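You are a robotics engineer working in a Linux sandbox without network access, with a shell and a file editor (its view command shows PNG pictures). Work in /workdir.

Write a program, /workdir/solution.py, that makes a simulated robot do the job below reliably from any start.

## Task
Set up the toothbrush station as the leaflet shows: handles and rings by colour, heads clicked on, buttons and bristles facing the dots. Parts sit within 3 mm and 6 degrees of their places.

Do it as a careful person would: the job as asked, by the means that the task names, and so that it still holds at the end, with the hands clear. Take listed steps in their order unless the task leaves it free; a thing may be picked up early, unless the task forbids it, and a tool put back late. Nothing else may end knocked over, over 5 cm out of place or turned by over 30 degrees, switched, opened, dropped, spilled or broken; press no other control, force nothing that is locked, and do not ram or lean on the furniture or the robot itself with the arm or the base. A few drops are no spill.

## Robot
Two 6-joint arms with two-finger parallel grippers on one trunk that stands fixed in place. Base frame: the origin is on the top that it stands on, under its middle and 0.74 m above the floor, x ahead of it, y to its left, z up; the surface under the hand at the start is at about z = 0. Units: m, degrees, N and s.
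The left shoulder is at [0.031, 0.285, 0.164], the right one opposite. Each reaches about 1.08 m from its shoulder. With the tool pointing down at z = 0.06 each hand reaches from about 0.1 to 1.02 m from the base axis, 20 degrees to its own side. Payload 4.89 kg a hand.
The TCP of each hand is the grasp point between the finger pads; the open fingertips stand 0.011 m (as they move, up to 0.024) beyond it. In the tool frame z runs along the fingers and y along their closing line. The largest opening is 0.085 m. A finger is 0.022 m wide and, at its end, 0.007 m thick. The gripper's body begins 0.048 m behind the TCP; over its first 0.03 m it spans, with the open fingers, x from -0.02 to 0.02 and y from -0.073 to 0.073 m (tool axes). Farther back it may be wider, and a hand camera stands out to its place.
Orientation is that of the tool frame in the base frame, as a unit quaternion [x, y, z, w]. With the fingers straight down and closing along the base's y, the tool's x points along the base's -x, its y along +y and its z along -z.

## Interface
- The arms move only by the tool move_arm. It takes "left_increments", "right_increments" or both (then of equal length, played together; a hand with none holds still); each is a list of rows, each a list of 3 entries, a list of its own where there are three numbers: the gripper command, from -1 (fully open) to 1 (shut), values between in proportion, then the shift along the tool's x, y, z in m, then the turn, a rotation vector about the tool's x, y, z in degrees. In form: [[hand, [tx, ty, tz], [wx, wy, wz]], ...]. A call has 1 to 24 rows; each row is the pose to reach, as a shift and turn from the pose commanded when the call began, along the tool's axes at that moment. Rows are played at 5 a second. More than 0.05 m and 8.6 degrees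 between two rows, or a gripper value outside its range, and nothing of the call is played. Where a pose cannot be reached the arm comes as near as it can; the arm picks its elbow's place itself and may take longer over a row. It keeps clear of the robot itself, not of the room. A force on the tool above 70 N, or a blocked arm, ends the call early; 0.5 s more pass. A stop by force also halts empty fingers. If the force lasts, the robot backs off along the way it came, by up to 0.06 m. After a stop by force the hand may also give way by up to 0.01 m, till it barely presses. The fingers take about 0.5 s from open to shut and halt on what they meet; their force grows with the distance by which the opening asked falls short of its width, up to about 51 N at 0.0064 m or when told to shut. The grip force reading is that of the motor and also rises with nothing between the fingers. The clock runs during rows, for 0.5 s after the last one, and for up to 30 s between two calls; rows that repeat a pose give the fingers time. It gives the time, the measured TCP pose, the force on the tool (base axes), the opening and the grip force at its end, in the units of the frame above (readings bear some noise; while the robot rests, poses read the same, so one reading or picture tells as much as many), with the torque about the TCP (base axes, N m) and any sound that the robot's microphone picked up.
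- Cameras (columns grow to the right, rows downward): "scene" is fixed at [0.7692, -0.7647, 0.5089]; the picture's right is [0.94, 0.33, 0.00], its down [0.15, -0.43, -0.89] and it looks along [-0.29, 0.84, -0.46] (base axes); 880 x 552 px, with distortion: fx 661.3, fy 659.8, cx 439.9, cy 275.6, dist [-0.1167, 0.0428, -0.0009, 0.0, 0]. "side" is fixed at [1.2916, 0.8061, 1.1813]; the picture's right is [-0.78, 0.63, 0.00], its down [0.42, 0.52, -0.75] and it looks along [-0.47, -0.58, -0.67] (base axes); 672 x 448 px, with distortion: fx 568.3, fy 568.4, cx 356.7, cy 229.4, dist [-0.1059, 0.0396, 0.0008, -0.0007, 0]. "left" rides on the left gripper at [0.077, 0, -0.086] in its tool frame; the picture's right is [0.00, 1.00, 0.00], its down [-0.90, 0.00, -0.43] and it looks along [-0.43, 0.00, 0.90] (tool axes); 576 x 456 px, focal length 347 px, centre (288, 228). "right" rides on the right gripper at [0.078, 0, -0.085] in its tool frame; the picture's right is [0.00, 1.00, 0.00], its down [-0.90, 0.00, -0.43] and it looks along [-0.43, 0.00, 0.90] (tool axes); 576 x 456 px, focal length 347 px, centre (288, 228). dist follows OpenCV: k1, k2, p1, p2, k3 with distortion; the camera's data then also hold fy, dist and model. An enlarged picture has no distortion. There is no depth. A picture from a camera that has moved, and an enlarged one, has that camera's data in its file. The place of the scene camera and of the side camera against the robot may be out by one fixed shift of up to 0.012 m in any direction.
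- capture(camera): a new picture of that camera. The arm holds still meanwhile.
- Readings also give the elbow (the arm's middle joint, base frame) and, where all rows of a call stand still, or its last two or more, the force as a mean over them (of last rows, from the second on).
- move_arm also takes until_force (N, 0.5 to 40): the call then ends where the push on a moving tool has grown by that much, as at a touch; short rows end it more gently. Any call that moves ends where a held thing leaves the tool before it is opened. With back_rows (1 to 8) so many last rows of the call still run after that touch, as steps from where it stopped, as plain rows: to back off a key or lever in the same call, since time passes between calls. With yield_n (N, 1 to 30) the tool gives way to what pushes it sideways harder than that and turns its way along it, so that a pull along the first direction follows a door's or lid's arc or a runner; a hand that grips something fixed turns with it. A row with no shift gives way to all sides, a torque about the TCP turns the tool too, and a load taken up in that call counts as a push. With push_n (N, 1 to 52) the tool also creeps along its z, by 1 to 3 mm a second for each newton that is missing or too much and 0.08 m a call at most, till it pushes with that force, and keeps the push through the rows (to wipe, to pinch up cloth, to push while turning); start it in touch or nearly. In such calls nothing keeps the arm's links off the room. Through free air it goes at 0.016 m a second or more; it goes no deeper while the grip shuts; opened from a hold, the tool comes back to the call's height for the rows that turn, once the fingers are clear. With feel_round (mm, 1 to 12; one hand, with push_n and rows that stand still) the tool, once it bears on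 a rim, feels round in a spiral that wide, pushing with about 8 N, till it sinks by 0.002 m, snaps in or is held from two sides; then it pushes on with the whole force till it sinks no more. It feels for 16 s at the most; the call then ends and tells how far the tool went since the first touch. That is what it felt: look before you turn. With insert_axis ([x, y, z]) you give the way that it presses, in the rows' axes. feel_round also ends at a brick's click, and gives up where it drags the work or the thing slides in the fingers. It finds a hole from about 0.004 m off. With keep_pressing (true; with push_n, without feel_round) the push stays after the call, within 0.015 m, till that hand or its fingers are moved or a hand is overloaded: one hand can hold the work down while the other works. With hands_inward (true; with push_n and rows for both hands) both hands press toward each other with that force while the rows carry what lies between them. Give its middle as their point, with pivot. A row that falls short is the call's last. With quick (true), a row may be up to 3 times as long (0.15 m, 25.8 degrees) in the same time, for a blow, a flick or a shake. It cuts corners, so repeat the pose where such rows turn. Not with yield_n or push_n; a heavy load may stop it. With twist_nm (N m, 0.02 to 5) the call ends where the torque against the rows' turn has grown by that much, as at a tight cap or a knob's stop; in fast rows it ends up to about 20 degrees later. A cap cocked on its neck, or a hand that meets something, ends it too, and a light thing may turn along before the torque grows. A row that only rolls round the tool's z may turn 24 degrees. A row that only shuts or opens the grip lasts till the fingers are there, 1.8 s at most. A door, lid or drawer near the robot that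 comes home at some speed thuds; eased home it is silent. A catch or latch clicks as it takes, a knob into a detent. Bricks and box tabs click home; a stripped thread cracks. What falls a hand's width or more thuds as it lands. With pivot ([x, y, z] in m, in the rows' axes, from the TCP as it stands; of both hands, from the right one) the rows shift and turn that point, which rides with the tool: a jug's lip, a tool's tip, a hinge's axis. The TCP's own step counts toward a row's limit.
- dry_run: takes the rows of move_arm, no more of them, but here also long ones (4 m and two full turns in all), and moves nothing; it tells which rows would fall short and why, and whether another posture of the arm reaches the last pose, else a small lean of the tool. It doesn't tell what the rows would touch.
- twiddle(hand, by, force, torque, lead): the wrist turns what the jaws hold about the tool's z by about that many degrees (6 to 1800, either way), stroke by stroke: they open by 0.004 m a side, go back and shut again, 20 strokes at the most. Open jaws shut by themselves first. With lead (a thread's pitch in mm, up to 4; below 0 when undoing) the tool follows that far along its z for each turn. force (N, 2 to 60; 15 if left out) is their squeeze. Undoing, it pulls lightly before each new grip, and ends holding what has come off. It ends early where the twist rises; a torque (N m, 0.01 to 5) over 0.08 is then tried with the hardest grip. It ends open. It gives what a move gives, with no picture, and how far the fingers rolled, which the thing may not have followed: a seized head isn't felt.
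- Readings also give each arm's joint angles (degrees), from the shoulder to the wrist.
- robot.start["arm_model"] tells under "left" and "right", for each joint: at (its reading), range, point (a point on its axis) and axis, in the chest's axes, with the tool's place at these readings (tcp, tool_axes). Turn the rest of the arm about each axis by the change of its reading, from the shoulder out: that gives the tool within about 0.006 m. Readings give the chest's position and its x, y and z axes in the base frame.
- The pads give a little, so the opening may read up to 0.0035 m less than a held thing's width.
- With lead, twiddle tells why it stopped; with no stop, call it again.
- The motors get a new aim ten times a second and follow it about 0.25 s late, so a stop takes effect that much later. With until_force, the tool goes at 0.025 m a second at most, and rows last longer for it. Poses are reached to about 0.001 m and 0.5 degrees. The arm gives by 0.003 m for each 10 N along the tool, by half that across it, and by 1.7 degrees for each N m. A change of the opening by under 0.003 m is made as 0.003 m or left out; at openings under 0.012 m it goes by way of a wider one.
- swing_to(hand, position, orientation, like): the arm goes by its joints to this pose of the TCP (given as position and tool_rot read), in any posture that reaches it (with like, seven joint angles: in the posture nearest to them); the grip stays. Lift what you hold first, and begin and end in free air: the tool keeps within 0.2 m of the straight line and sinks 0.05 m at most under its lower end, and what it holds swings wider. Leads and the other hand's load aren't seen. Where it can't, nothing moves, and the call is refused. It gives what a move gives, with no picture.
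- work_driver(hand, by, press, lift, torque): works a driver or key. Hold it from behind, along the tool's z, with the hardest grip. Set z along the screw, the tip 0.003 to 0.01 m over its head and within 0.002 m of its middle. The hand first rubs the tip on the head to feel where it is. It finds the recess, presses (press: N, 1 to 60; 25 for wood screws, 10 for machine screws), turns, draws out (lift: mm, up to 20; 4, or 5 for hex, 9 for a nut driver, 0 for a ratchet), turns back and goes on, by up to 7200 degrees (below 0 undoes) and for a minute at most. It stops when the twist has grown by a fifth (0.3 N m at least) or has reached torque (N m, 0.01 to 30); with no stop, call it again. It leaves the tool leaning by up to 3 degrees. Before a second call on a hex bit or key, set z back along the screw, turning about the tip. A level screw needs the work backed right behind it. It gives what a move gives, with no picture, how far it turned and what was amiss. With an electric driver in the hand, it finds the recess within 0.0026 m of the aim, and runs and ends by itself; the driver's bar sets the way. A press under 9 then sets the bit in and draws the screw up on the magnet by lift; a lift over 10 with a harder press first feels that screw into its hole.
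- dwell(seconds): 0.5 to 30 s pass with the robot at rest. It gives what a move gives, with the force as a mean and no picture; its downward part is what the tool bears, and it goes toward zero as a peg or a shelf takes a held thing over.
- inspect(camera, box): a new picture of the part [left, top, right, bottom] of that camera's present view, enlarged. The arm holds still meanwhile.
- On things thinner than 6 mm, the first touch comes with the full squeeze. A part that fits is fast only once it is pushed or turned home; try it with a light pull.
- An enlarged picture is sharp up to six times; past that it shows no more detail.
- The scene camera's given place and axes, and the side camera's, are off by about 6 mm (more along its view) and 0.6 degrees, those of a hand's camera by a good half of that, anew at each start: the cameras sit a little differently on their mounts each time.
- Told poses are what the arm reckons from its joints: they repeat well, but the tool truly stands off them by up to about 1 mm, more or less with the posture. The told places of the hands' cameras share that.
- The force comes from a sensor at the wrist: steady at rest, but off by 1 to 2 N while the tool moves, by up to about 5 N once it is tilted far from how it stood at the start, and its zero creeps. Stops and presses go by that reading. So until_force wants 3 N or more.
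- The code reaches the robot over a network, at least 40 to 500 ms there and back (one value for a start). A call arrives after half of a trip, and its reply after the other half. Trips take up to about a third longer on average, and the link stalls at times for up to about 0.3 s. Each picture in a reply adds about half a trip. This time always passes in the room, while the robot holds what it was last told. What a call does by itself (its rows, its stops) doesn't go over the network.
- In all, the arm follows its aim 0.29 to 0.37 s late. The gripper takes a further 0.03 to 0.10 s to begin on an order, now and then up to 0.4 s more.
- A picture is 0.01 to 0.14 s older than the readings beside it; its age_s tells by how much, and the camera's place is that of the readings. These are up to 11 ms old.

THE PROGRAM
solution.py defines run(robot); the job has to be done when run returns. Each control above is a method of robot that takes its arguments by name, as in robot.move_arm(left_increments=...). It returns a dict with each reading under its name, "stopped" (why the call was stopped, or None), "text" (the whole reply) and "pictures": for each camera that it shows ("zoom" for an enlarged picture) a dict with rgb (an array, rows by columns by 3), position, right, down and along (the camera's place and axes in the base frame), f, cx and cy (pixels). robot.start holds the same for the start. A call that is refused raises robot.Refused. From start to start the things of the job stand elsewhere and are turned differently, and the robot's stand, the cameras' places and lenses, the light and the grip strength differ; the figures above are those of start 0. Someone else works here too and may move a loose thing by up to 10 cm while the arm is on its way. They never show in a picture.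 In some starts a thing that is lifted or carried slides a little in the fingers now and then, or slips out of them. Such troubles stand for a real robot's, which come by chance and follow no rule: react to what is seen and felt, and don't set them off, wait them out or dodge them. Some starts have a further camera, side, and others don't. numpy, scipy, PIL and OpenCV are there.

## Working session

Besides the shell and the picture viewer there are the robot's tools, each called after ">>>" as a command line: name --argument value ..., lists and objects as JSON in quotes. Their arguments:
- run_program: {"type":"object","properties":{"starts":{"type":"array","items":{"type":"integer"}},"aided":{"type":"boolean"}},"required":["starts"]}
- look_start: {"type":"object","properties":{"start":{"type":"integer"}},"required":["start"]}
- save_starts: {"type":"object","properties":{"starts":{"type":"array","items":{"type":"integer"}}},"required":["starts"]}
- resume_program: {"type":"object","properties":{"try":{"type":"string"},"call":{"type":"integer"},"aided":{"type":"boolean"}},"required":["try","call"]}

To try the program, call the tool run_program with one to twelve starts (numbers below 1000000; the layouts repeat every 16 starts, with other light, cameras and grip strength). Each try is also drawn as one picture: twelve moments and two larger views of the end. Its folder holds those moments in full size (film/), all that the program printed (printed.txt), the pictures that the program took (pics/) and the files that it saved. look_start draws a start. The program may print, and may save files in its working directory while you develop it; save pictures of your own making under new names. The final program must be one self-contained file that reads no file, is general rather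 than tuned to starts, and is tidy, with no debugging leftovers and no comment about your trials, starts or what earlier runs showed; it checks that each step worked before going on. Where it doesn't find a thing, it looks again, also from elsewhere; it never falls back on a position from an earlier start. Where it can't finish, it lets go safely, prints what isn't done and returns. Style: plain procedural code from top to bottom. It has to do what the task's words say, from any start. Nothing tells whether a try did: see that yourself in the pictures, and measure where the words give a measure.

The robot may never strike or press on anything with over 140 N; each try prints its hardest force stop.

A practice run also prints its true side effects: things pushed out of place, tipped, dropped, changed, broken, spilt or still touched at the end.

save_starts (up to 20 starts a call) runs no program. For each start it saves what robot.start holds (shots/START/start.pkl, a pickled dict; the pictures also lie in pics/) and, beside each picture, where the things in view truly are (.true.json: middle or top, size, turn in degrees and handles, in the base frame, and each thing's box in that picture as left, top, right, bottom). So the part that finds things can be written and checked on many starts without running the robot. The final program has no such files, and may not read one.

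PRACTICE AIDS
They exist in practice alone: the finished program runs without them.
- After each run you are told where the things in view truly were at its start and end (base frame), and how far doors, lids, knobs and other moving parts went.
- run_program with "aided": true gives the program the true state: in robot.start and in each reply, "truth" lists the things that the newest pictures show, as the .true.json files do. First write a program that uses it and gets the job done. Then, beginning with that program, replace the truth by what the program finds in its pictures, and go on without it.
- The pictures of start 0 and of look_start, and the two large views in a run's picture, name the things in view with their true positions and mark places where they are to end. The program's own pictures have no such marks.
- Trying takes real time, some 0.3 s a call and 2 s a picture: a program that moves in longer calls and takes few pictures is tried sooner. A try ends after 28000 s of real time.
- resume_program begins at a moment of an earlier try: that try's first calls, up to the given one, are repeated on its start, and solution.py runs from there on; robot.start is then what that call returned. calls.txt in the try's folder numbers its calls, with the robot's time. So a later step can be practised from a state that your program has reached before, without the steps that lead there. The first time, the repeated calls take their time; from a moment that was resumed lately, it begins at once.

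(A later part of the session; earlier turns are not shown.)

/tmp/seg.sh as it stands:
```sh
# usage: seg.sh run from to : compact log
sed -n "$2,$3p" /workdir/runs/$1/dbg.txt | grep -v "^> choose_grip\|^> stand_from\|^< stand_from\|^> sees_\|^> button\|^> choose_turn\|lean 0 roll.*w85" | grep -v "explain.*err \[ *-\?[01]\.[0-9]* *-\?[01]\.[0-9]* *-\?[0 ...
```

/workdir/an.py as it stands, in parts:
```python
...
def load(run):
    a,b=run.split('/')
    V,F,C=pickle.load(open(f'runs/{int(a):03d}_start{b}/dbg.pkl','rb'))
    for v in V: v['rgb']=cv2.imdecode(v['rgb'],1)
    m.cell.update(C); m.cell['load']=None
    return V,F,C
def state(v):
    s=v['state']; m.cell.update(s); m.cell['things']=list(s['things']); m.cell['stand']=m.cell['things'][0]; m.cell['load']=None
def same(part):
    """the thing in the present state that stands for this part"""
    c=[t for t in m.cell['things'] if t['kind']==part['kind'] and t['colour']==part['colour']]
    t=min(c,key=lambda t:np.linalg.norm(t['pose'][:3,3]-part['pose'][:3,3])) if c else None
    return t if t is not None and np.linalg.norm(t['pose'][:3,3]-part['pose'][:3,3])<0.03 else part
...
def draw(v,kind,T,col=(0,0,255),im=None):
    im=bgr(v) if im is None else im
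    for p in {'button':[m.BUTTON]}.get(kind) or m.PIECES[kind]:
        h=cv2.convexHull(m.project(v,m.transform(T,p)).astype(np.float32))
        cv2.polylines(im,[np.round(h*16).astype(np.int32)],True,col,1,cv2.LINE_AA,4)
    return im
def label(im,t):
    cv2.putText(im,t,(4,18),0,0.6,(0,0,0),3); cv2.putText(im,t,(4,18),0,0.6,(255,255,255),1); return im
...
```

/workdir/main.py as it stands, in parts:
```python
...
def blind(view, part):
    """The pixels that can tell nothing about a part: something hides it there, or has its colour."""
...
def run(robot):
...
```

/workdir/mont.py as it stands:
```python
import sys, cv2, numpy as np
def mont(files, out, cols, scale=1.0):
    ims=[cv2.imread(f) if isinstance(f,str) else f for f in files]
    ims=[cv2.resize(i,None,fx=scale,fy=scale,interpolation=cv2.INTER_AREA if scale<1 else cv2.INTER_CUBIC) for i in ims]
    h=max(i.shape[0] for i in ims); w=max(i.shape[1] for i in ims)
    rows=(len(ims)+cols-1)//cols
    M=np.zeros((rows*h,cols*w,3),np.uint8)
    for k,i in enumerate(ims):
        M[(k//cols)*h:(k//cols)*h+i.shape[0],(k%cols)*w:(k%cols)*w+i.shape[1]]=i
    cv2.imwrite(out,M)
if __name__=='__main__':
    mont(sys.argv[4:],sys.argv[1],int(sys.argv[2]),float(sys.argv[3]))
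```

>>> run_program --starts '[12,13,14,16,17,18]' --aided true

```text
start 12: the program ran to its end; ended at 1391 s after 638 calls; force stops 0; side effects: none; picture: runs/016_start12/film.png
truly, at the start (base frame, m): charging stand middle [0.528, -0.102, 0.025], turned 89.0 degrees; toothbrush handle middle [0.527, -0.392, 0.084], turned 114.0 degrees; marker ring middle [0.383, -0.128, 0.018], turned 89.0 degrees; toothbrush handle middle [0.417, -0.39, 0.084], turned 49.0 degrees; marker ring middle [0.385, -0.016, 0.018], turned 89.0 degrees; toothbrush handle middle [0.529, -0.317, 0.084], turned 89.0 degrees; marker ring middle [0.382, -0.184, 0.018], turned 89.0 degrees; toothbrush handle middle [0.419, -0.315, 0.084], turned 144.0 degrees; marker ring middle [0.384, -0.072, 0.018], turned 89.0 degrees; brush head middle [0.554, 0.097, 0.047], turned 89.0 degrees; brush head middle [0.556, 0.172, 0.047], turned 89.0 degrees; brush head middle [0.455, 0.099, 0.047], turned 89.0 degrees; brush head middle [0.456, 0.174, 0.047], turned 89.0 degrees; blue work board middle [0.498, -0.102, 0.01], turned 89.0 degrees; blue pyjama top middle [0.291, -0.592, 0.036], its own corners (two of the hem, then the upper outer ends) [[0.296, -0.671, 0.005], [0.286, -0.599, 0.005], [0.389, -0.543, 0.005], [0.214, -0.647, 0.005]], the middle of its top edge [0.312, -0.508, 0.009], 20% lying open; washing tub middle [0.3, -0.595, 0.042], turned 0.0 degrees
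truly, at the end (base frame, m): charging stand middle [0.528, -0.102, 0.025], turned 89.0 degrees; toothbrush handle middle [0.521, -0.193, 0.1], turned 88.0 degrees; marker ring middle [0.521, -0.193, 0.153], turned 75.0 degrees; toothbrush handle middle [0.522, -0.133, 0.1], turned 90.0 degrees; marker ring middle [0.522, -0.132, 0.153], turned 88.0 degrees; toothbrush handle middle [0.524, -0.073, 0.1], turned 90.0 degrees; marker ring middle [0.524, -0.073, 0.153], turned 89.0 degrees; toothbrush handle middle [0.525, -0.013, 0.1], turned 89.0 degrees; marker ring middle [0.525, -0.013, 0.153], turned 78.0 degrees; brush head middle [0.527, -0.013, 0.196], turned 88.0 degrees; brush head middle [0.524, -0.133, 0.196], turned 90.0 degrees; brush head middle [0.526, -0.073, 0.196], turned 89.0 degrees; brush head middle [0.523, -0.193, 0.196], turned 90.0 degrees; blue work board middle [0.498, -0.102, 0.01], turned 89.0 degrees; peg middle [0.425, 0.4, 0.008], turned 80.0 degrees; peg tray middle [0.31, 0.41, 0.015], turned 90.0 degrees
injected drop handle yellow at x -0.024
The handle of the yellow brush: it slipped out of the fingers.
injected drop ring teal at x -0.001
The ring of the teal brush: it slipped out of the fingers.
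injected drop head white at x -0.009
The head of the teal brush: it slipped out of the fingers.
injected drop head white at x -0.063
The head of the teal brush: it slipped out of the fingers.
The station is set up.

start 13: the program ran to its end; ended at 1221 s after 522 calls; force stops 0; side effects: none; picture: runs/016_start13/film.png
truly, at the start (base frame, m): charging stand middle [0.546, -0.085, 0.025], turned 92.0 degrees; toothbrush handle middle [0.562, -0.375, 0.084], turned 117.0 degrees; marker ring middle [0.402, -0.12, 0.018], turned 92.0 degrees; toothbrush handle middle [0.452, -0.379, 0.084], turned 52.0 degrees; marker ring middle [0.398, -0.008, 0.018], turned 92.0 degrees; toothbrush handle middle [0.559, -0.3, 0.084], turned 92.0 degrees; marker ring middle [0.404, -0.176, 0.018], turned 92.0 degrees; toothbrush handle middle [0.449, -0.304, 0.084], turned 147.0 degrees; marker ring middle [0.4, -0.064, 0.018], turned 92.0 degrees; brush head middle [0.56, 0.115, 0.047], turned 92.0 degrees; brush head middle [0.557, 0.19, 0.047], turned 92.0 degrees; brush head middle [0.46, 0.111, 0.047], turned 92.0 degrees; brush head middle [0.457, 0.186, 0.047], turned 92.0 degrees; blue work board middle [0.516, -0.087, 0.01], turned 92.0 degrees; peg middle [0.425, 0.4, 0.008], turned 80.0 degrees
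truly, at the end (base frame, m): charging stand middle [0.546, -0.085, 0.025], turned 92.0 degrees; toothbrush handle middle [0.544, -0.175, 0.1], turned 94.0 degrees; marker ring middle [0.545, -0.175, 0.153], turned 92.0 degrees; toothbrush handle middle [0.543, -0.116, 0.1], turned 93.0 degrees; marker ring middle [0.543, -0.115, 0.153], turned 67.0 degrees; toothbrush handle middle [0.54, -0.055, 0.1], turned 92.0 degrees; marker ring middle [0.54, -0.055, 0.153], turned 93.0 degrees; toothbrush handle middle [0.538, 0.004, 0.1], turned 92.0 degrees; marker ring middle [0.537, 0.004, 0.153], turned 92.0 degrees; brush head middle [0.542, -0.055, 0.196], turned 92.0 degrees; brush head middle [0.546, -0.176, 0.196], turned 92.0 degrees; brush head middle [0.54, 0.004, 0.196], turned 94.0 degrees; brush head middle [0.545, -0.116, 0.196], turned 92.0 degrees; blue work board middle [0.516, -0.086, 0.01], turned 92.0 degrees; peg middle [0.425, 0.4, 0.008], turned 80.0 degrees; peg tray middle [0.31, 0.41, 0.015], turned 90.0 degrees
injected drop handle purple at x -0.034
The handle of the purple brush: it slipped out of the fingers.
injected drop head white at x -0.085
The head of the purple brush: it slipped out of the fingers.
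The station is set up.

start 14: the program ran to its end; ended at 1549 s after 652 calls; force stops 0; side effects: none; picture: runs/016_start14/film.png
truly, at the start (base frame, m): charging stand middle [0.544, -0.083, 0.025], turned 91.0 degrees; toothbrush handle middle [0.552, -0.373, 0.084], turned 116.0 degrees; marker ring middle [0.399, -0.114, 0.018], turned 91.0 degrees; toothbrush handle middle [0.442, -0.375, 0.084], turned 51.0 degrees; marker ring middle [0.398, -0.002, 0.018], turned 91.0 degrees; toothbrush handle middle [0.551, -0.298, 0.084], turned 91.0 degrees; marker ring middle [0.4, -0.17, 0.018], turned 91.0 degrees; toothbrush handle middle [0.441, -0.3, 0.084], turned 146.0 degrees; marker ring middle [0.399, -0.058, 0.018], turned 91.0 degrees; brush head middle [0.564, 0.117, 0.047], turned 91.0 degrees; brush head middle [0.563, 0.192, 0.047], turned 91.0 degrees; brush head middle [0.464, 0.116, 0.047], turned 91.0 degrees; brush head middle [0.463, 0.191, 0.047], turned 91.0 degrees; blue work board middle [0.514, -0.084, 0.01], turned 91.0 degrees; peg middle [0.425, 0.4, 0.008], turned 80.0 degrees; leaflet middle [0.231, -0.119, 0.133], turned 89.0 degrees
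truly, at the end (base frame, m): charging stand middle [0.544, -0.083, 0.025], turned 91.0 degrees; toothbrush handle middle [0.54, -0.175, 0.1], turned 91.0 degrees; marker ring middle [0.54, -0.174, 0.153], turned 75.0 degrees; toothbrush handle middle [0.54, -0.114, 0.1], turned 92.0 degrees; marker ring middle [0.54, -0.114, 0.153], turned 105.0 degrees; toothbrush handle middle [0.539, -0.054, 0.1], turned 91.0 degrees; marker ring middle [0.54, -0.054, 0.153], turned 91.0 degrees; toothbrush handle middle [0.539, 0.006, 0.1], turned 91.0 degrees; marker ring middle [0.538, 0.006, 0.153], turned 91.0 degrees; brush head middle [0.541, -0.054, 0.196], turned 91.0 degrees; brush head middle [0.542, -0.113, 0.196], turned 91.0 degrees; brush head middle [0.541, 0.006, 0.196], turned 91.0 degrees; brush head middle [0.542, -0.174, 0.196], turned 91.0 degrees; blue work board middle [0.514, -0.084, 0.01], turned 91.0 degrees; peg middle [0.425, 0.4, 0.008], turned 80.0 degrees; peg tray middle [0.31, 0.41, 0.015], turned 90.0 degrees
injected drop ring pink at x -0.085
The ring of the pink brush: it slipped out of the fingers.
injected drop ring teal at x -0.085
The ring of the teal brush: it slipped out of the fingers.
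injected drop head white at x -0.074
The head of the pink brush: it slipped out of the fingers.
injected drop head white at x -0.071
The head of the pink brush: it slipped out of the fingers.
The head of the pink brush: it can't be made out in the fingers.
The head of the pink brush: it can't be made out in the fingers.
The station is set up.

start 16: the program ran to its end; ended at 1197 s after 658 calls; force stops 0; side effects: none; picture: runs/016_start16/film.png
truly, at the start (base frame, m): charging stand middle [0.54, -0.076, 0.025], turned 93.0 degrees; toothbrush handle middle [0.56, -0.365, 0.084], turned 118.0 degrees; marker ring middle [0.397, -0.112, 0.018], turned 93.0 degrees; toothbrush handle middle [0.451, -0.371, 0.084], turned 53.0 degrees; marker ring middle [0.391, -0.001, 0.018], turned 93.0 degrees; toothbrush handle middle [0.556, -0.29, 0.084], turned 93.0 degrees; marker ring middle [0.4, -0.168, 0.018], turned 93.0 degrees; toothbrush handle middle [0.447, -0.296, 0.084], turned 148.0 degrees; marker ring middle [0.394, -0.056, 0.018], turned 93.0 degrees; brush head middle [0.551, 0.125, 0.047], turned 93.0 degrees; brush head middle [0.548, 0.2, 0.047], turned 93.0 degrees; brush head middle [0.452, 0.12, 0.047], turned 93.0 degrees; brush head middle [0.448, 0.195, 0.047], turned 93.0 degrees; peg middle [0.425, 0.4, 0.008], turned 80.0 degrees; blue work board middle [0.51, -0.077, 0.01], turned 93.0 degrees; leaflet middle [0.207, -0.097, 0.133], turned 88.0 degrees
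truly, at the end (base frame, m): charging stand middle [0.54, -0.076, 0.025], turned 93.0 degrees; toothbrush handle middle [0.54, -0.166, 0.1], turned 94.0 degrees; marker ring middle [0.54, -0.166, 0.153], turned 82.0 degrees; toothbrush handle middle [0.537, -0.106, 0.1], turned 94.0 degrees; marker ring middle [0.536, -0.106, 0.153], turned 122.0 degrees; toothbrush handle middle [0.535, -0.046, 0.1], turned 93.0 degrees; marker ring middle [0.535, -0.045, 0.153], turned 72.0 degrees; toothbrush handle middle [0.531, 0.015, 0.1], turned 93.0 degrees; marker ring middle [0.532, 0.014, 0.153], turned 118.0 degrees; brush head middle [0.533, 0.015, 0.196], turned 94.0 degrees; brush head middle [0.541, -0.166, 0.196], turned 93.0 degrees; brush head middle [0.537, -0.046, 0.196], turned 95.0 degrees; brush head middle [0.539, -0.106, 0.196], turned 93.0 degrees; blue work board middle [0.51, -0.077, 0.01], turned 93.0 degrees; peg middle [0.425, 0.4, 0.008], turned 80.0 degrees; peg tray middle [0.31, 0.41, 0.015], turned 90.0 degrees
The handle of the pink brush: it slipped out of the fingers.
injected drop handle pink at x -0.038
The handle of the pink brush: it slipped out of the fingers.
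injected drop ring purple at x -0.084
The ring of the purple brush: it slipped out of the fingers.
injected drop ring pink at x -0.076
The ring of the pink brush: it slipped out of the fingers.
injected drop head white at x -0.084
The head of the purple brush: it slipped out of the fingers.
injected drop head white at x -0.083
The head of the purple brush: it slipped out of the fingers.
The station is set up.

start 17: the program ran to its end; ended at 834 s after 446 calls; force stops 0; side effects: none; picture: runs/016_start17/film.png
truly, at the start (base frame, m): charging stand middle [0.536, -0.113, 0.025], turned 90.0 degrees; toothbrush handle middle [0.54, -0.403, 0.084], turned 115.0 degrees; marker ring middle [0.391, -0.142, 0.018], turned 90.0 degrees; toothbrush handle middle [0.43, -0.403, 0.084], turned 50.0 degrees; marker ring middle [0.391, -0.03, 0.018], turned 90.0 degrees; toothbrush handle middle [0.54, -0.328, 0.084], turned 90.0 degrees; marker ring middle [0.391, -0.198, 0.018], turned 90.0 degrees; toothbrush handle middle [0.43, -0.328, 0.084], turned 145.0 degrees; marker ring middle [0.391, -0.086, 0.018], turned 90.0 degrees; brush head middle [0.559, 0.087, 0.047], turned 90.0 degrees; brush head middle [0.559, 0.162, 0.047], turned 90.0 degrees; brush head middle [0.459, 0.087, 0.047], turned 90.0 degrees; brush head middle [0.459, 0.162, 0.047], turned 90.0 degrees; blue work board middle [0.506, -0.113, 0.01], turned 90.0 degrees; leaflet middle [0.208, -0.156, 0.133], turned 92.0 degrees; peg middle [0.425, 0.4, 0.008], turned 80.0 degrees
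truly, at the end (base frame, m): charging stand middle [0.536, -0.113, 0.025], turned 90.0 degrees; toothbrush handle middle [0.531, -0.203, 0.1], turned 90.0 degrees; marker ring middle [0.391, -0.142, 0.018], turned 90.0 degrees; toothbrush handle middle [0.531, -0.143, 0.1], turned 91.0 degrees; marker ring middle [0.312, -0.104, 0.004], turned 94.0 degrees; toothbrush handle middle [0.531, -0.084, 0.1], turned 90.0 degrees; marker ring middle [0.531, -0.084, 0.153], turned 90.0 degrees; toothbrush handle middle [0.531, -0.024, 0.1], turned 90.0 degrees; marker ring middle [0.531, -0.024, 0.153], turned 90.0 degrees; brush head middle [0.559, 0.087, 0.047], turned 90.0 degrees; brush head middle [0.559, 0.162, 0.047], turned 90.0 degrees; brush head middle [0.459, 0.087, 0.047], turned 90.0 degrees; brush head middle [0.459, 0.162, 0.047], turned 90.0 degrees; leaflet middle [0.208, -0.156, 0.133], turned 92.0 degrees; blue work board middle [0.506, -0.113, 0.01], turned 90.0 degrees; peg middle [0.425, 0.4, 0.008], turned 80.0 degrees
injected drop ring pink at x -0.019
The ring of the pink brush: it slipped out of the fingers.
The ring of the pink brush: there is no room to grip it.
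The ring of the pink brush: there is no room to grip it.
The ring of the pink brush: there is no room to grip it.
The ring of the pink brush: there is no room to grip it.
The ring of the pink brush: there is no room to grip it.
The ring of the pink brush: there is no room to grip it.
The ring of the pink brush: there is no room to grip it.
PRACTICE CAP

start 18: the program ran to its end; ended at 1437 s after 690 calls; force stops 1, the hardest at 70 N; side effects: none; picture: runs/016_start18/film.png
truly, at the start (base frame, m): charging stand middle [0.525, -0.128, 0.025], turned 90.0 degrees; toothbrush handle middle [0.53, -0.418, 0.084], turned 115.0 degrees; marker ring middle [0.38, -0.157, 0.018], turned 90.0 degrees; toothbrush handle middle [0.42, -0.418, 0.084], turned 50.0 degrees; marker ring middle [0.38, -0.045, 0.018], turned 90.0 degrees; toothbrush handle middle [0.53, -0.343, 0.084], turned 90.0 degrees; marker ring middle [0.38, -0.213, 0.018], turned 90.0 degrees; toothbrush handle middle [0.42, -0.343, 0.084], turned 145.0 degrees; marker ring middle [0.38, -0.101, 0.018], turned 90.0 degrees; brush head middle [0.547, 0.072, 0.047], turned 90.0 degrees; brush head middle [0.547, 0.147, 0.047], turned 90.0 degrees; brush head middle [0.447, 0.072, 0.047], turned 90.0 degrees; brush head middle [0.447, 0.147, 0.047], turned 90.0 degrees; blue work board middle [0.495, -0.128, 0.01], turned 90.0 degrees; blue pyjama top middle [0.291, -0.592, 0.036], its own corners (two of the hem, then the upper outer ends) [[0.296, -0.671, 0.005], [0.286, -0.599, 0.005], [0.389, -0.543, 0.005], [0.214, -0.647, 0.005]], the middle of its top edge [0.312, -0.508, 0.009], 20% lying open; washing tub middle [0.3, -0.595, 0.042], turned 0.0 degrees
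truly, at the end (base frame, m): charging stand middle [0.525, -0.128, 0.025], turned 90.0 degrees; toothbrush handle middle [0.52, -0.218, 0.1], turned 91.0 degrees; marker ring middle [0.52, -0.218, 0.153], turned 90.0 degrees; toothbrush handle middle [0.52, -0.157, 0.1], turned 90.0 degrees; marker ring middle [0.52, -0.157, 0.153], turned 90.0 degrees; toothbrush handle middle [0.52, -0.098, 0.1], turned 90.0 degrees; marker ring middle [0.52, -0.098, 0.153], turned 117.0 degrees; toothbrush handle middle [0.52, -0.039, 0.1], turned 92.0 degrees; marker ring middle [0.52, -0.039, 0.153], turned 90.0 degrees; brush head middle [0.522, -0.039, 0.196], turned 89.0 degrees; brush head middle [0.522, -0.218, 0.196], turned 91.0 degrees; brush head middle [0.522, -0.157, 0.196], turned 89.0 degrees; brush head middle [0.522, -0.098, 0.196], turned 89.0 degrees; blue work board middle [0.495, -0.128, 0.01], turned 90.0 degrees; peg middle [0.425, 0.4, 0.008], turned 80.0 degrees; peg tray middle [0.31, 0.41, 0.015], turned 90.0 degrees
injected drop ring yellow at x -0.071
The ring of the yellow brush: it slipped out of the fingers.
injected drop head white at x -0.065
The head of the yellow brush: it slipped out of the fingers.
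injected drop head white at x -0.014
The head of the pink brush: it slipped out of the fingers.
The head of the pink brush: the fingers didn't close on it as they should.
The head of the pink brush: it can't be made out in the fingers.
The head of the teal brush: the fingers didn't close on it as they should.
The head of the teal brush: it can't be made out in the fingers.
The station is set up.
```

```bash
cd /workdir && grep -n "INJECTED\|LET GO\|leant\|MODEL\|70" runs/016_start18/dbg.txt | grep -v "explain\|fit#\|best#" | grep "INJ\|LET GO\|leant\|MODEL\|stopped.*70\|above" | cut -c1-260; echo; grep -n "INJECTED\|LET GO\|leant\|MODEL" runs/016_start14/dbg.txt | cut -c1-200;  grep -c "leant\|MODEL" runs/016_*/dbg.txt runs/015_*/dbg.txt
```

```text
424:** INJECTED DROP ring yellow
426:!! LET GO it slipped out of the fingers
692:** INJECTED DROP head white
694:!! LET GO it slipped out of the fingers
794:** INJECTED DROP head white
796:!! LET GO it slipped out of the fingers
839:  t930 [ 464.4 -161.1   57.7] lean 18 roll 12 sw 19 F[-1.1, 0.1, 1.7] w0.0  ['stops so far: 1, the hardest at 70 N', 'stopped in row 2 (right hand): the force on the tool passed its limit at 70 N (the reading']
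841:!! LET GO the fingers didn't close on it as they should
890:!! LET GO it can't be made out in the fingers
1019:!! LET GO the fingers didn't close on it as they should
1073:!! LET GO it can't be made out in the fingers

440:** INJECTED DROP ring pink
442:!! LET GO it slipped out of the fingers
546:** INJECTED DROP ring teal
548:!! LET GO it slipped out of the fingers
738:** INJECTED DROP head white
740:!! LET GO it slipped out of the fingers
791:** INJECTED DROP head white
793:!! LET GO it slipped out of the fingers
846:!! LET GO it can't be made out in the fingers
902:!! LET GO it can't be made out in the fingers
runs/016_start12/dbg.txt:0
runs/016_start13/dbg.txt:0
runs/016_start14/dbg.txt:0
runs/016_start16/dbg.txt:0
runs/016_start17/dbg.txt:0
runs/016_start18/dbg.txt:0
runs/015_start10/dbg.txt:0
runs/015_start11/dbg.txt:0
runs/015_start3/dbg.txt:0
runs/015_start5/dbg.txt:7
runs/015_start7/dbg.txt:0
runs/015_start8/dbg.txt:1
```

View /workdir/runs/016_start17/film.png

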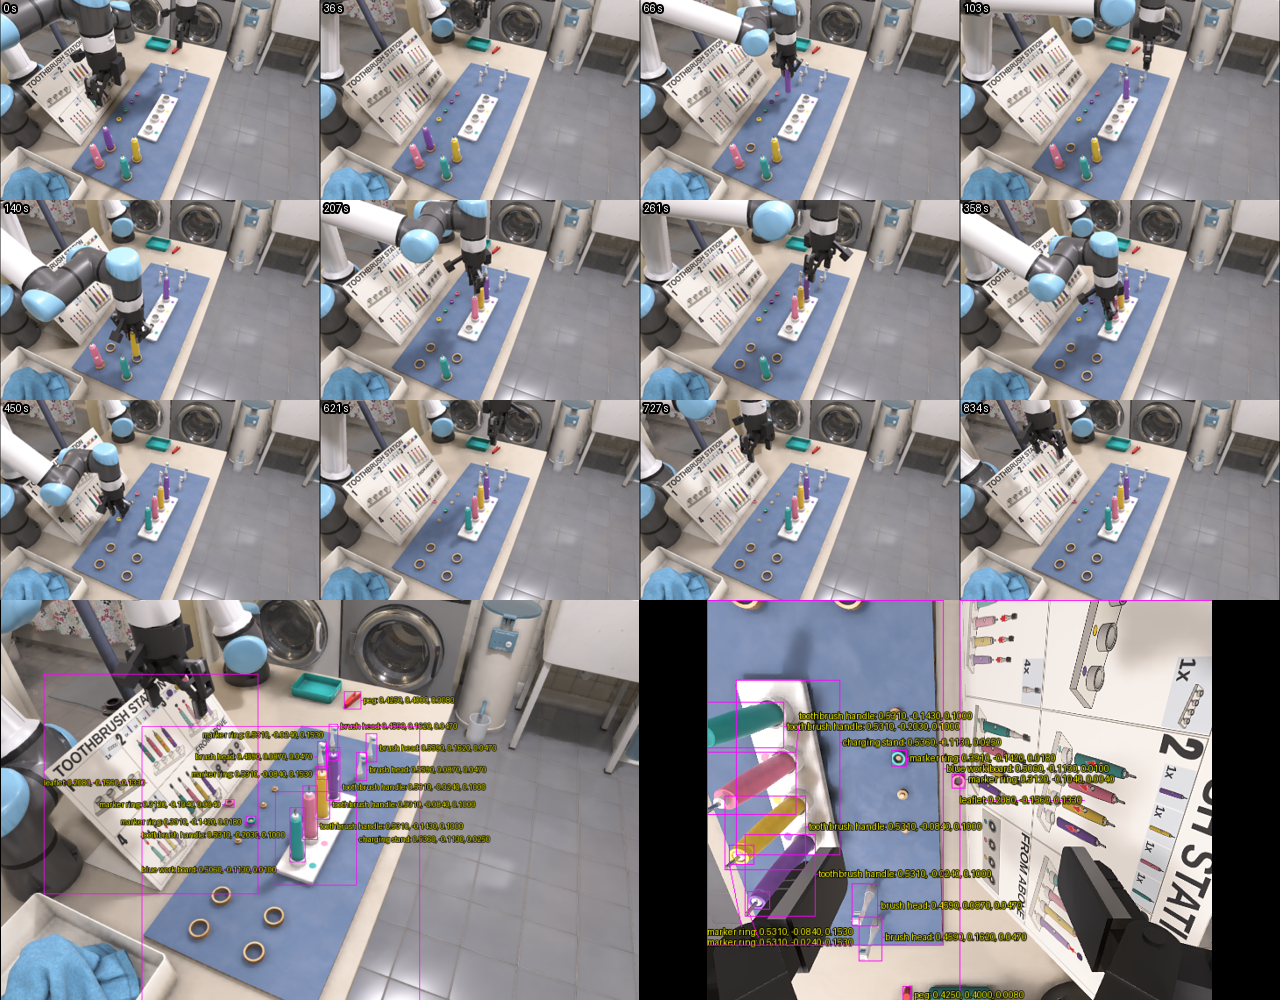

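```bash
cd /workdir && bash /tmp/seg.sh 016_start18 812 892 190 | grep -v "^  t.*w85\|sees_head\|err \[ *-\?[01]\..* tilt 0" ; grep -n "leant\|MODEL" runs/015_start5/dbg.txt runs/015_start8/dbg.txt | cut -c1-200
```

```text
  explain v98 head white n=537 score=0.72 [442.0 -110.9 17.8] yaw 160.6 tilt 79.5 | err [-1.7 -2.3  0.7] dyaw 142.6 tilt 71
  explain v100 head white n=466 score=0.72 [491.0 -158.6 34.6] yaw -175.7 tilt 107.2 | err [-1.2 -0.2  1.1] dyaw 178.3 tilt 108
> finish_head 1 cpu 35
< finish_head False
> look_closer cpu 36
  explain v106 head white n=12811 score=0.83 [491.9 -158.6 34.6] yaw -170.3 tilt 107.6 | err [-0.2 -0.6  0.8] dyaw -176.3 tilt 108
< look_closer 
> pick cpu 37
< choose_grip [26.5 0.0 20.0] yaw 144.6 tilt 90.0
  t924 [ 465.3 -160.9   93.6] lean 18 roll 12 sw 18 F[-0.9, 0.1, 0.7] w25.6  
  best#421 pick v[108] head white q=0.98 [492.1 -158.7 34.6] yaw -174.0 tilt 107.6 d=[ 0.  -0.1 -0.2] r=[0.2 0.  0. ] | err [ 0.  -0.8  0.9] dyaw -180.0 tilt 108 [0.98]
  t926 [ 465.2 -161.    93.8] lean 18 roll 12 sw 18 F[-0.9, -0.2, 0.5] w25.6  
  t928 [ 465.5 -161.5   53.6] lean 18 roll 12 sw 18 F[0.0, -0.5, 0.7] w25.6 {'until_force': 6} 
  t930 [ 464.4 -161.1   57.7] lean 18 roll 12 sw 19 F[-1.1, 0.1, 1.7] w0.0  ['stops so far: 1, the hardest at 70 N', 'the force on the tool passed its limit at 70 N (the reading']
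!! FAIL close_at the fingers didn't close on it as they should
!! LET GO the fingers didn't close on it as they should
> let_go cpu 37
  t931 [ 464.3 -161.1   57.7] lean 18 roll 12 sw 19 F[-1.0, 0.2, 0.2] w30.0  
  t934 [ 463.9 -161.2  280.1] lean 18 roll 12 sw 19 F[-0.3, -0.8, -0.8] w30.0  
> do_step head 1 2 cpu 37
> survey 180 cpu 37
  explain v109 head white n=638 score=0.45 [416.6 -167.1 17.4] yaw -177.3 tilt 82.2 | err [-0.8 -0.1  0.5] dyaw 175.7 tilt 108
  explain v110 head white n=548 score=0.45 [416.7 -167.1 17.4] yaw -175.5 tilt 82.3 | err [-0.7 -0.1  0.5] dyaw 177.5 tilt 108
  explain v109 head white n=521 score=0.71 [442.2 -111.0 17.0] yaw 160.8 tilt 78.2 | err [-1.7 -2.1  0.8] dyaw 142.8 tilt 71
  explain v111 head white n=481 score=0.45 [416.7 -167.2 17.2] yaw -173.4 tilt 82.0 | err [-0.8 -0.1  0.6] dyaw 179.6 tilt 108
  explain v112 head white n=470 score=0.72 [490.8 -157.5 34.3] yaw -169.2 tilt 107.0 | err [-1.3 -0.2  0.9] dyaw -176.2 tilt 108
> finish_head 1 cpu 40
< finish_head False
> look_closer cpu 40
  explain v117 head white n=10631 score=0.83 [443.3 -111.7 14.8] yaw 162.0 tilt 70.4 | err [-2.1 -1.9  3.7] dyaw 144.0 tilt 71
< look_closer 
> pick cpu 41
< choose_grip [22.5 -0.0 10.0] yaw -50.9 tilt 90.0
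  t999 [ 444.8 -112.6   79.4] lean 19 roll 41 sw 29 F[-0.2, 0.0, 0.9] w30.4  
  best#452 pick v[119] head white q=0.92 [443.3 -112.1 14.9] yaw 166.7 tilt 70.4 d=[0.  0.3 0.1] r=[ 0. -0.  0.] | err [-2.  -2.2  3.7] dyaw 148.7 tilt 71 [0.92]
  t1000 [ 444.8 -112.6   79.6] lean 19 roll 41 sw 29 F[-0.1, -0.3, 0.0] w30.4  
  t1003 [ 445.  -112.6   39.7] lean 19 roll 41 sw 29 F[-1.0, -0.8, 0.9] w30.4 {'until_force': 6} 
  t1005 [ 444.9 -112.6   40. ] lean 19 roll 41 sw 29 F[-0.8, -0.4, 1.4] w14.0  
  t1006 [ 445.1 -112.3   79.7] lean 19 roll 41 sw 29 F[-0.3, -0.6, 0.0] w14.0  
  best#453 check_hold v[120] head white q=0.00 [443.2 -112.2 54.3] yaw 166.7 tilt 70.4 d=[0. 0. 0.] r=[-0. -0. -0.] | err [-3.1 -1.4  3.1] dyaw 143.7 tilt 71 [0.0, 0.0, 0.0]
  fit#456 check_hold v[120] head white q=0.00 [443.2 -112.2 54.3] yaw 166.7 tilt 70.4 d=[0. 0. 0.] r=[-0. -0. -0.] | err [-3.1 -1.4  3.1] dyaw 143.7 tilt 71
!! FAIL check_hold it can't be made out in the fingers
!! LET GO it can't be made out in the fingers
> let_go cpu 41
> set_down cpu 41
runs/015_start5/dbg.txt:189:  t184 [ 437.5 -372.5  117.5] lean 12 roll 51 sw -7 F[-0.5, 0.5, 0.1] w42.4 {'until_force': 6} ['MODEL: unreachable']
runs/015_start5/dbg.txt:190:  t186 [ 437.2 -373.5  117.5] lean 12 roll 51 sw -8 F[-0.5, 0.3, 0.3] w42.4  ['MODEL: unreachable']
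runs/015_start5/dbg.txt:191:  t187 [ 437.  -372.1  117.4] lean 12 roll 51 sw -7 F[-0.6, 0.1, 0.5] w42.4  ['MODEL: unreachable']
runs/015_start5/dbg.txt:192:  t188 [ 437.1 -372.1  117.4] lean 12 roll 51 sw -7 F[-0.5, -0.1, 0.3] w42.4  ['MODEL: unreachable']
runs/015_start5/dbg.txt:193:  t189 [ 436.2 -373.1  117.5] lean 12 roll 51 sw -8 F[0.2, 0.3, -0.2] w42.4  ['MODEL: unreachable']
runs/015_start5/dbg.txt:194:  t191 [ 437.2 -373.6  117.6] lean 12 roll 51 sw -8 F[0.4, 0.0, 0.4] w24.3  ['MODEL: unreachable']
runs/015_start5/dbg.txt:195:  t192 [ 437.  -373.6  157.8] lean 12 roll 51 sw -8 F[0.0, 0.4, -1.1] w24.3  ['MODEL: unreachable']
runs/015_start8/dbg.txt:35:  t44 [ 464.9 -338.2  330.2] lean 0 roll -26 sw -8 F[-0.8, 0.4, -0.2] w85.1  ['MODEL: unreachable']
```

```bash
cd /workdir && bash /tmp/seg.sh 016_start14 825 904 190 | grep "best#.*\(pick\|check_hold\)\|FAIL"; bash /tmp/seg.sh 016_start18 1000 1075 190 | grep "best#.*\(pick\|check_hold\)\|FAIL\|w[01]\|choose_grip"; python3 - <<'P'
from an import *
import re
ims=[]
def add(run,pat):
    V,F,C=load(run); L=open('runs/016_start%s/dbg.txt'%run[3:]).read().split('\n')
    for n in pat:
        l=[x for x in L[:n] if 'best#' in x and ('check_hold' in x or ' pick ' in x)][-1]; i=int(re.search(r'best#(\d+)',l).group(1))
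        who,vs,part,p0,slack,a,k,T,q=F[i]; v=V[vs[0]]; state(v)
        im=draw(v,'head',T); b=m.blind(v,same(part))>0; im[b]=(0.7*im[b]+(0,60,0)).astype(np.uint8)
        ims.append(label(im,f'{run} #{i} {who} q={q:.2f}'))
add('16/18',[841,890,1019,1073]); add('16/14',[846,902])
mont(ims,'m1.png',3,0.8)
P
```

```text
  best#337 pick v[110] head white q=0.91 [468.4 -102.8 15.1] yaw -157.8 tilt 69.9 d=[ 0.  -0.6 -0.2] r=[ 0.3  0.  -0. ] | err [-0.9  1.7  3.2] dyaw -157.8 tilt 70 [0.91]
  best#338 check_hold v[111] head white q=0.00 [468.5 -102.7 54.8] yaw -157.7 tilt 69.9 d=[0. 0. 0.] r=[-0. -0. -0.] | err [-0.7  1.9  2.9] dyaw -157.7 tilt 70 [0.0, 0.0, 0.0]
!! FAIL check_hold it can't be made out in the fingers
  best#366 pick v[122] head white q=0.95 [459.7 -148.0 14.5] yaw -176.4 tilt 73.7 d=[ 0.  -0.2  0.4] r=[-0.3  0.  -0. ] | err [0.  2.1 2.2] dyaw -126.4 tilt 74 [0.95]
  best#367 check_hold v[123] head white q=0.00 [459.4 -147.9 53.8] yaw -176.4 tilt 73.8 d=[ 0. -0. -0.] r=[-0. -0. -0.] | err [-0.3  2.1  1.4] dyaw -127.4 tilt 74 [0.0, 0.0, 0.0]
!! FAIL check_hold it can't be made out in the fingers
< choose_grip [24.5 0.0 10.0] yaw 144.6 tilt 90.0
  best#521 pick v[141] head white q=0.99 [491.7 -157.8 34.2] yaw 145.6 tilt 107.5 d=[ 0.  -0.3 -0.3] r=[ 0.  0. -0.] | err [-0.3 -0.1  0.5] dyaw 137.6 tilt 108 [0.99]
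  t1191 [ 474.  -151.6   58.8] lean 23 roll 20 sw 27 F[-3.6, 3.7, 12.3] w0.0  
!! FAIL close_at the fingers didn't close on it as they should
< choose_grip [23.7 0.0 16.3] yaw 180.0 tilt 105.0
  best#563 pick v[152] head white q=0.95 [492.3 -168.8 34.0] yaw -174.4 tilt 104.7 d=[ 0.  -0.2 -0.3] r=[ 0.1 -0.   0. ] | err [-0.3  1.5  3.2] dyaw 61.6 tilt 105 [0.95]
  t1268 [ 470.5 -170.6   52.3] lean 29 roll 11 sw 18 F[-0.5, -0.3, 0.3] w14.4  
  t1269 [ 470.6 -170.7   92.9] lean 29 roll 11 sw 18 F[-0.9, -0.4, -0.1] w14.4  
  best#564 check_hold v[153] head white q=0.00 [492.3 -168.3 74.5] yaw -174.3 tilt 104.6 d=[-0.  0. -0.] r=[-0.  0. -0.] | err [-1.2  1.9  2.7] dyaw 59.7 tilt 105 [0.0, 0.0, 0.0]
!! FAIL check_hold it can't be made out in the fingers
```

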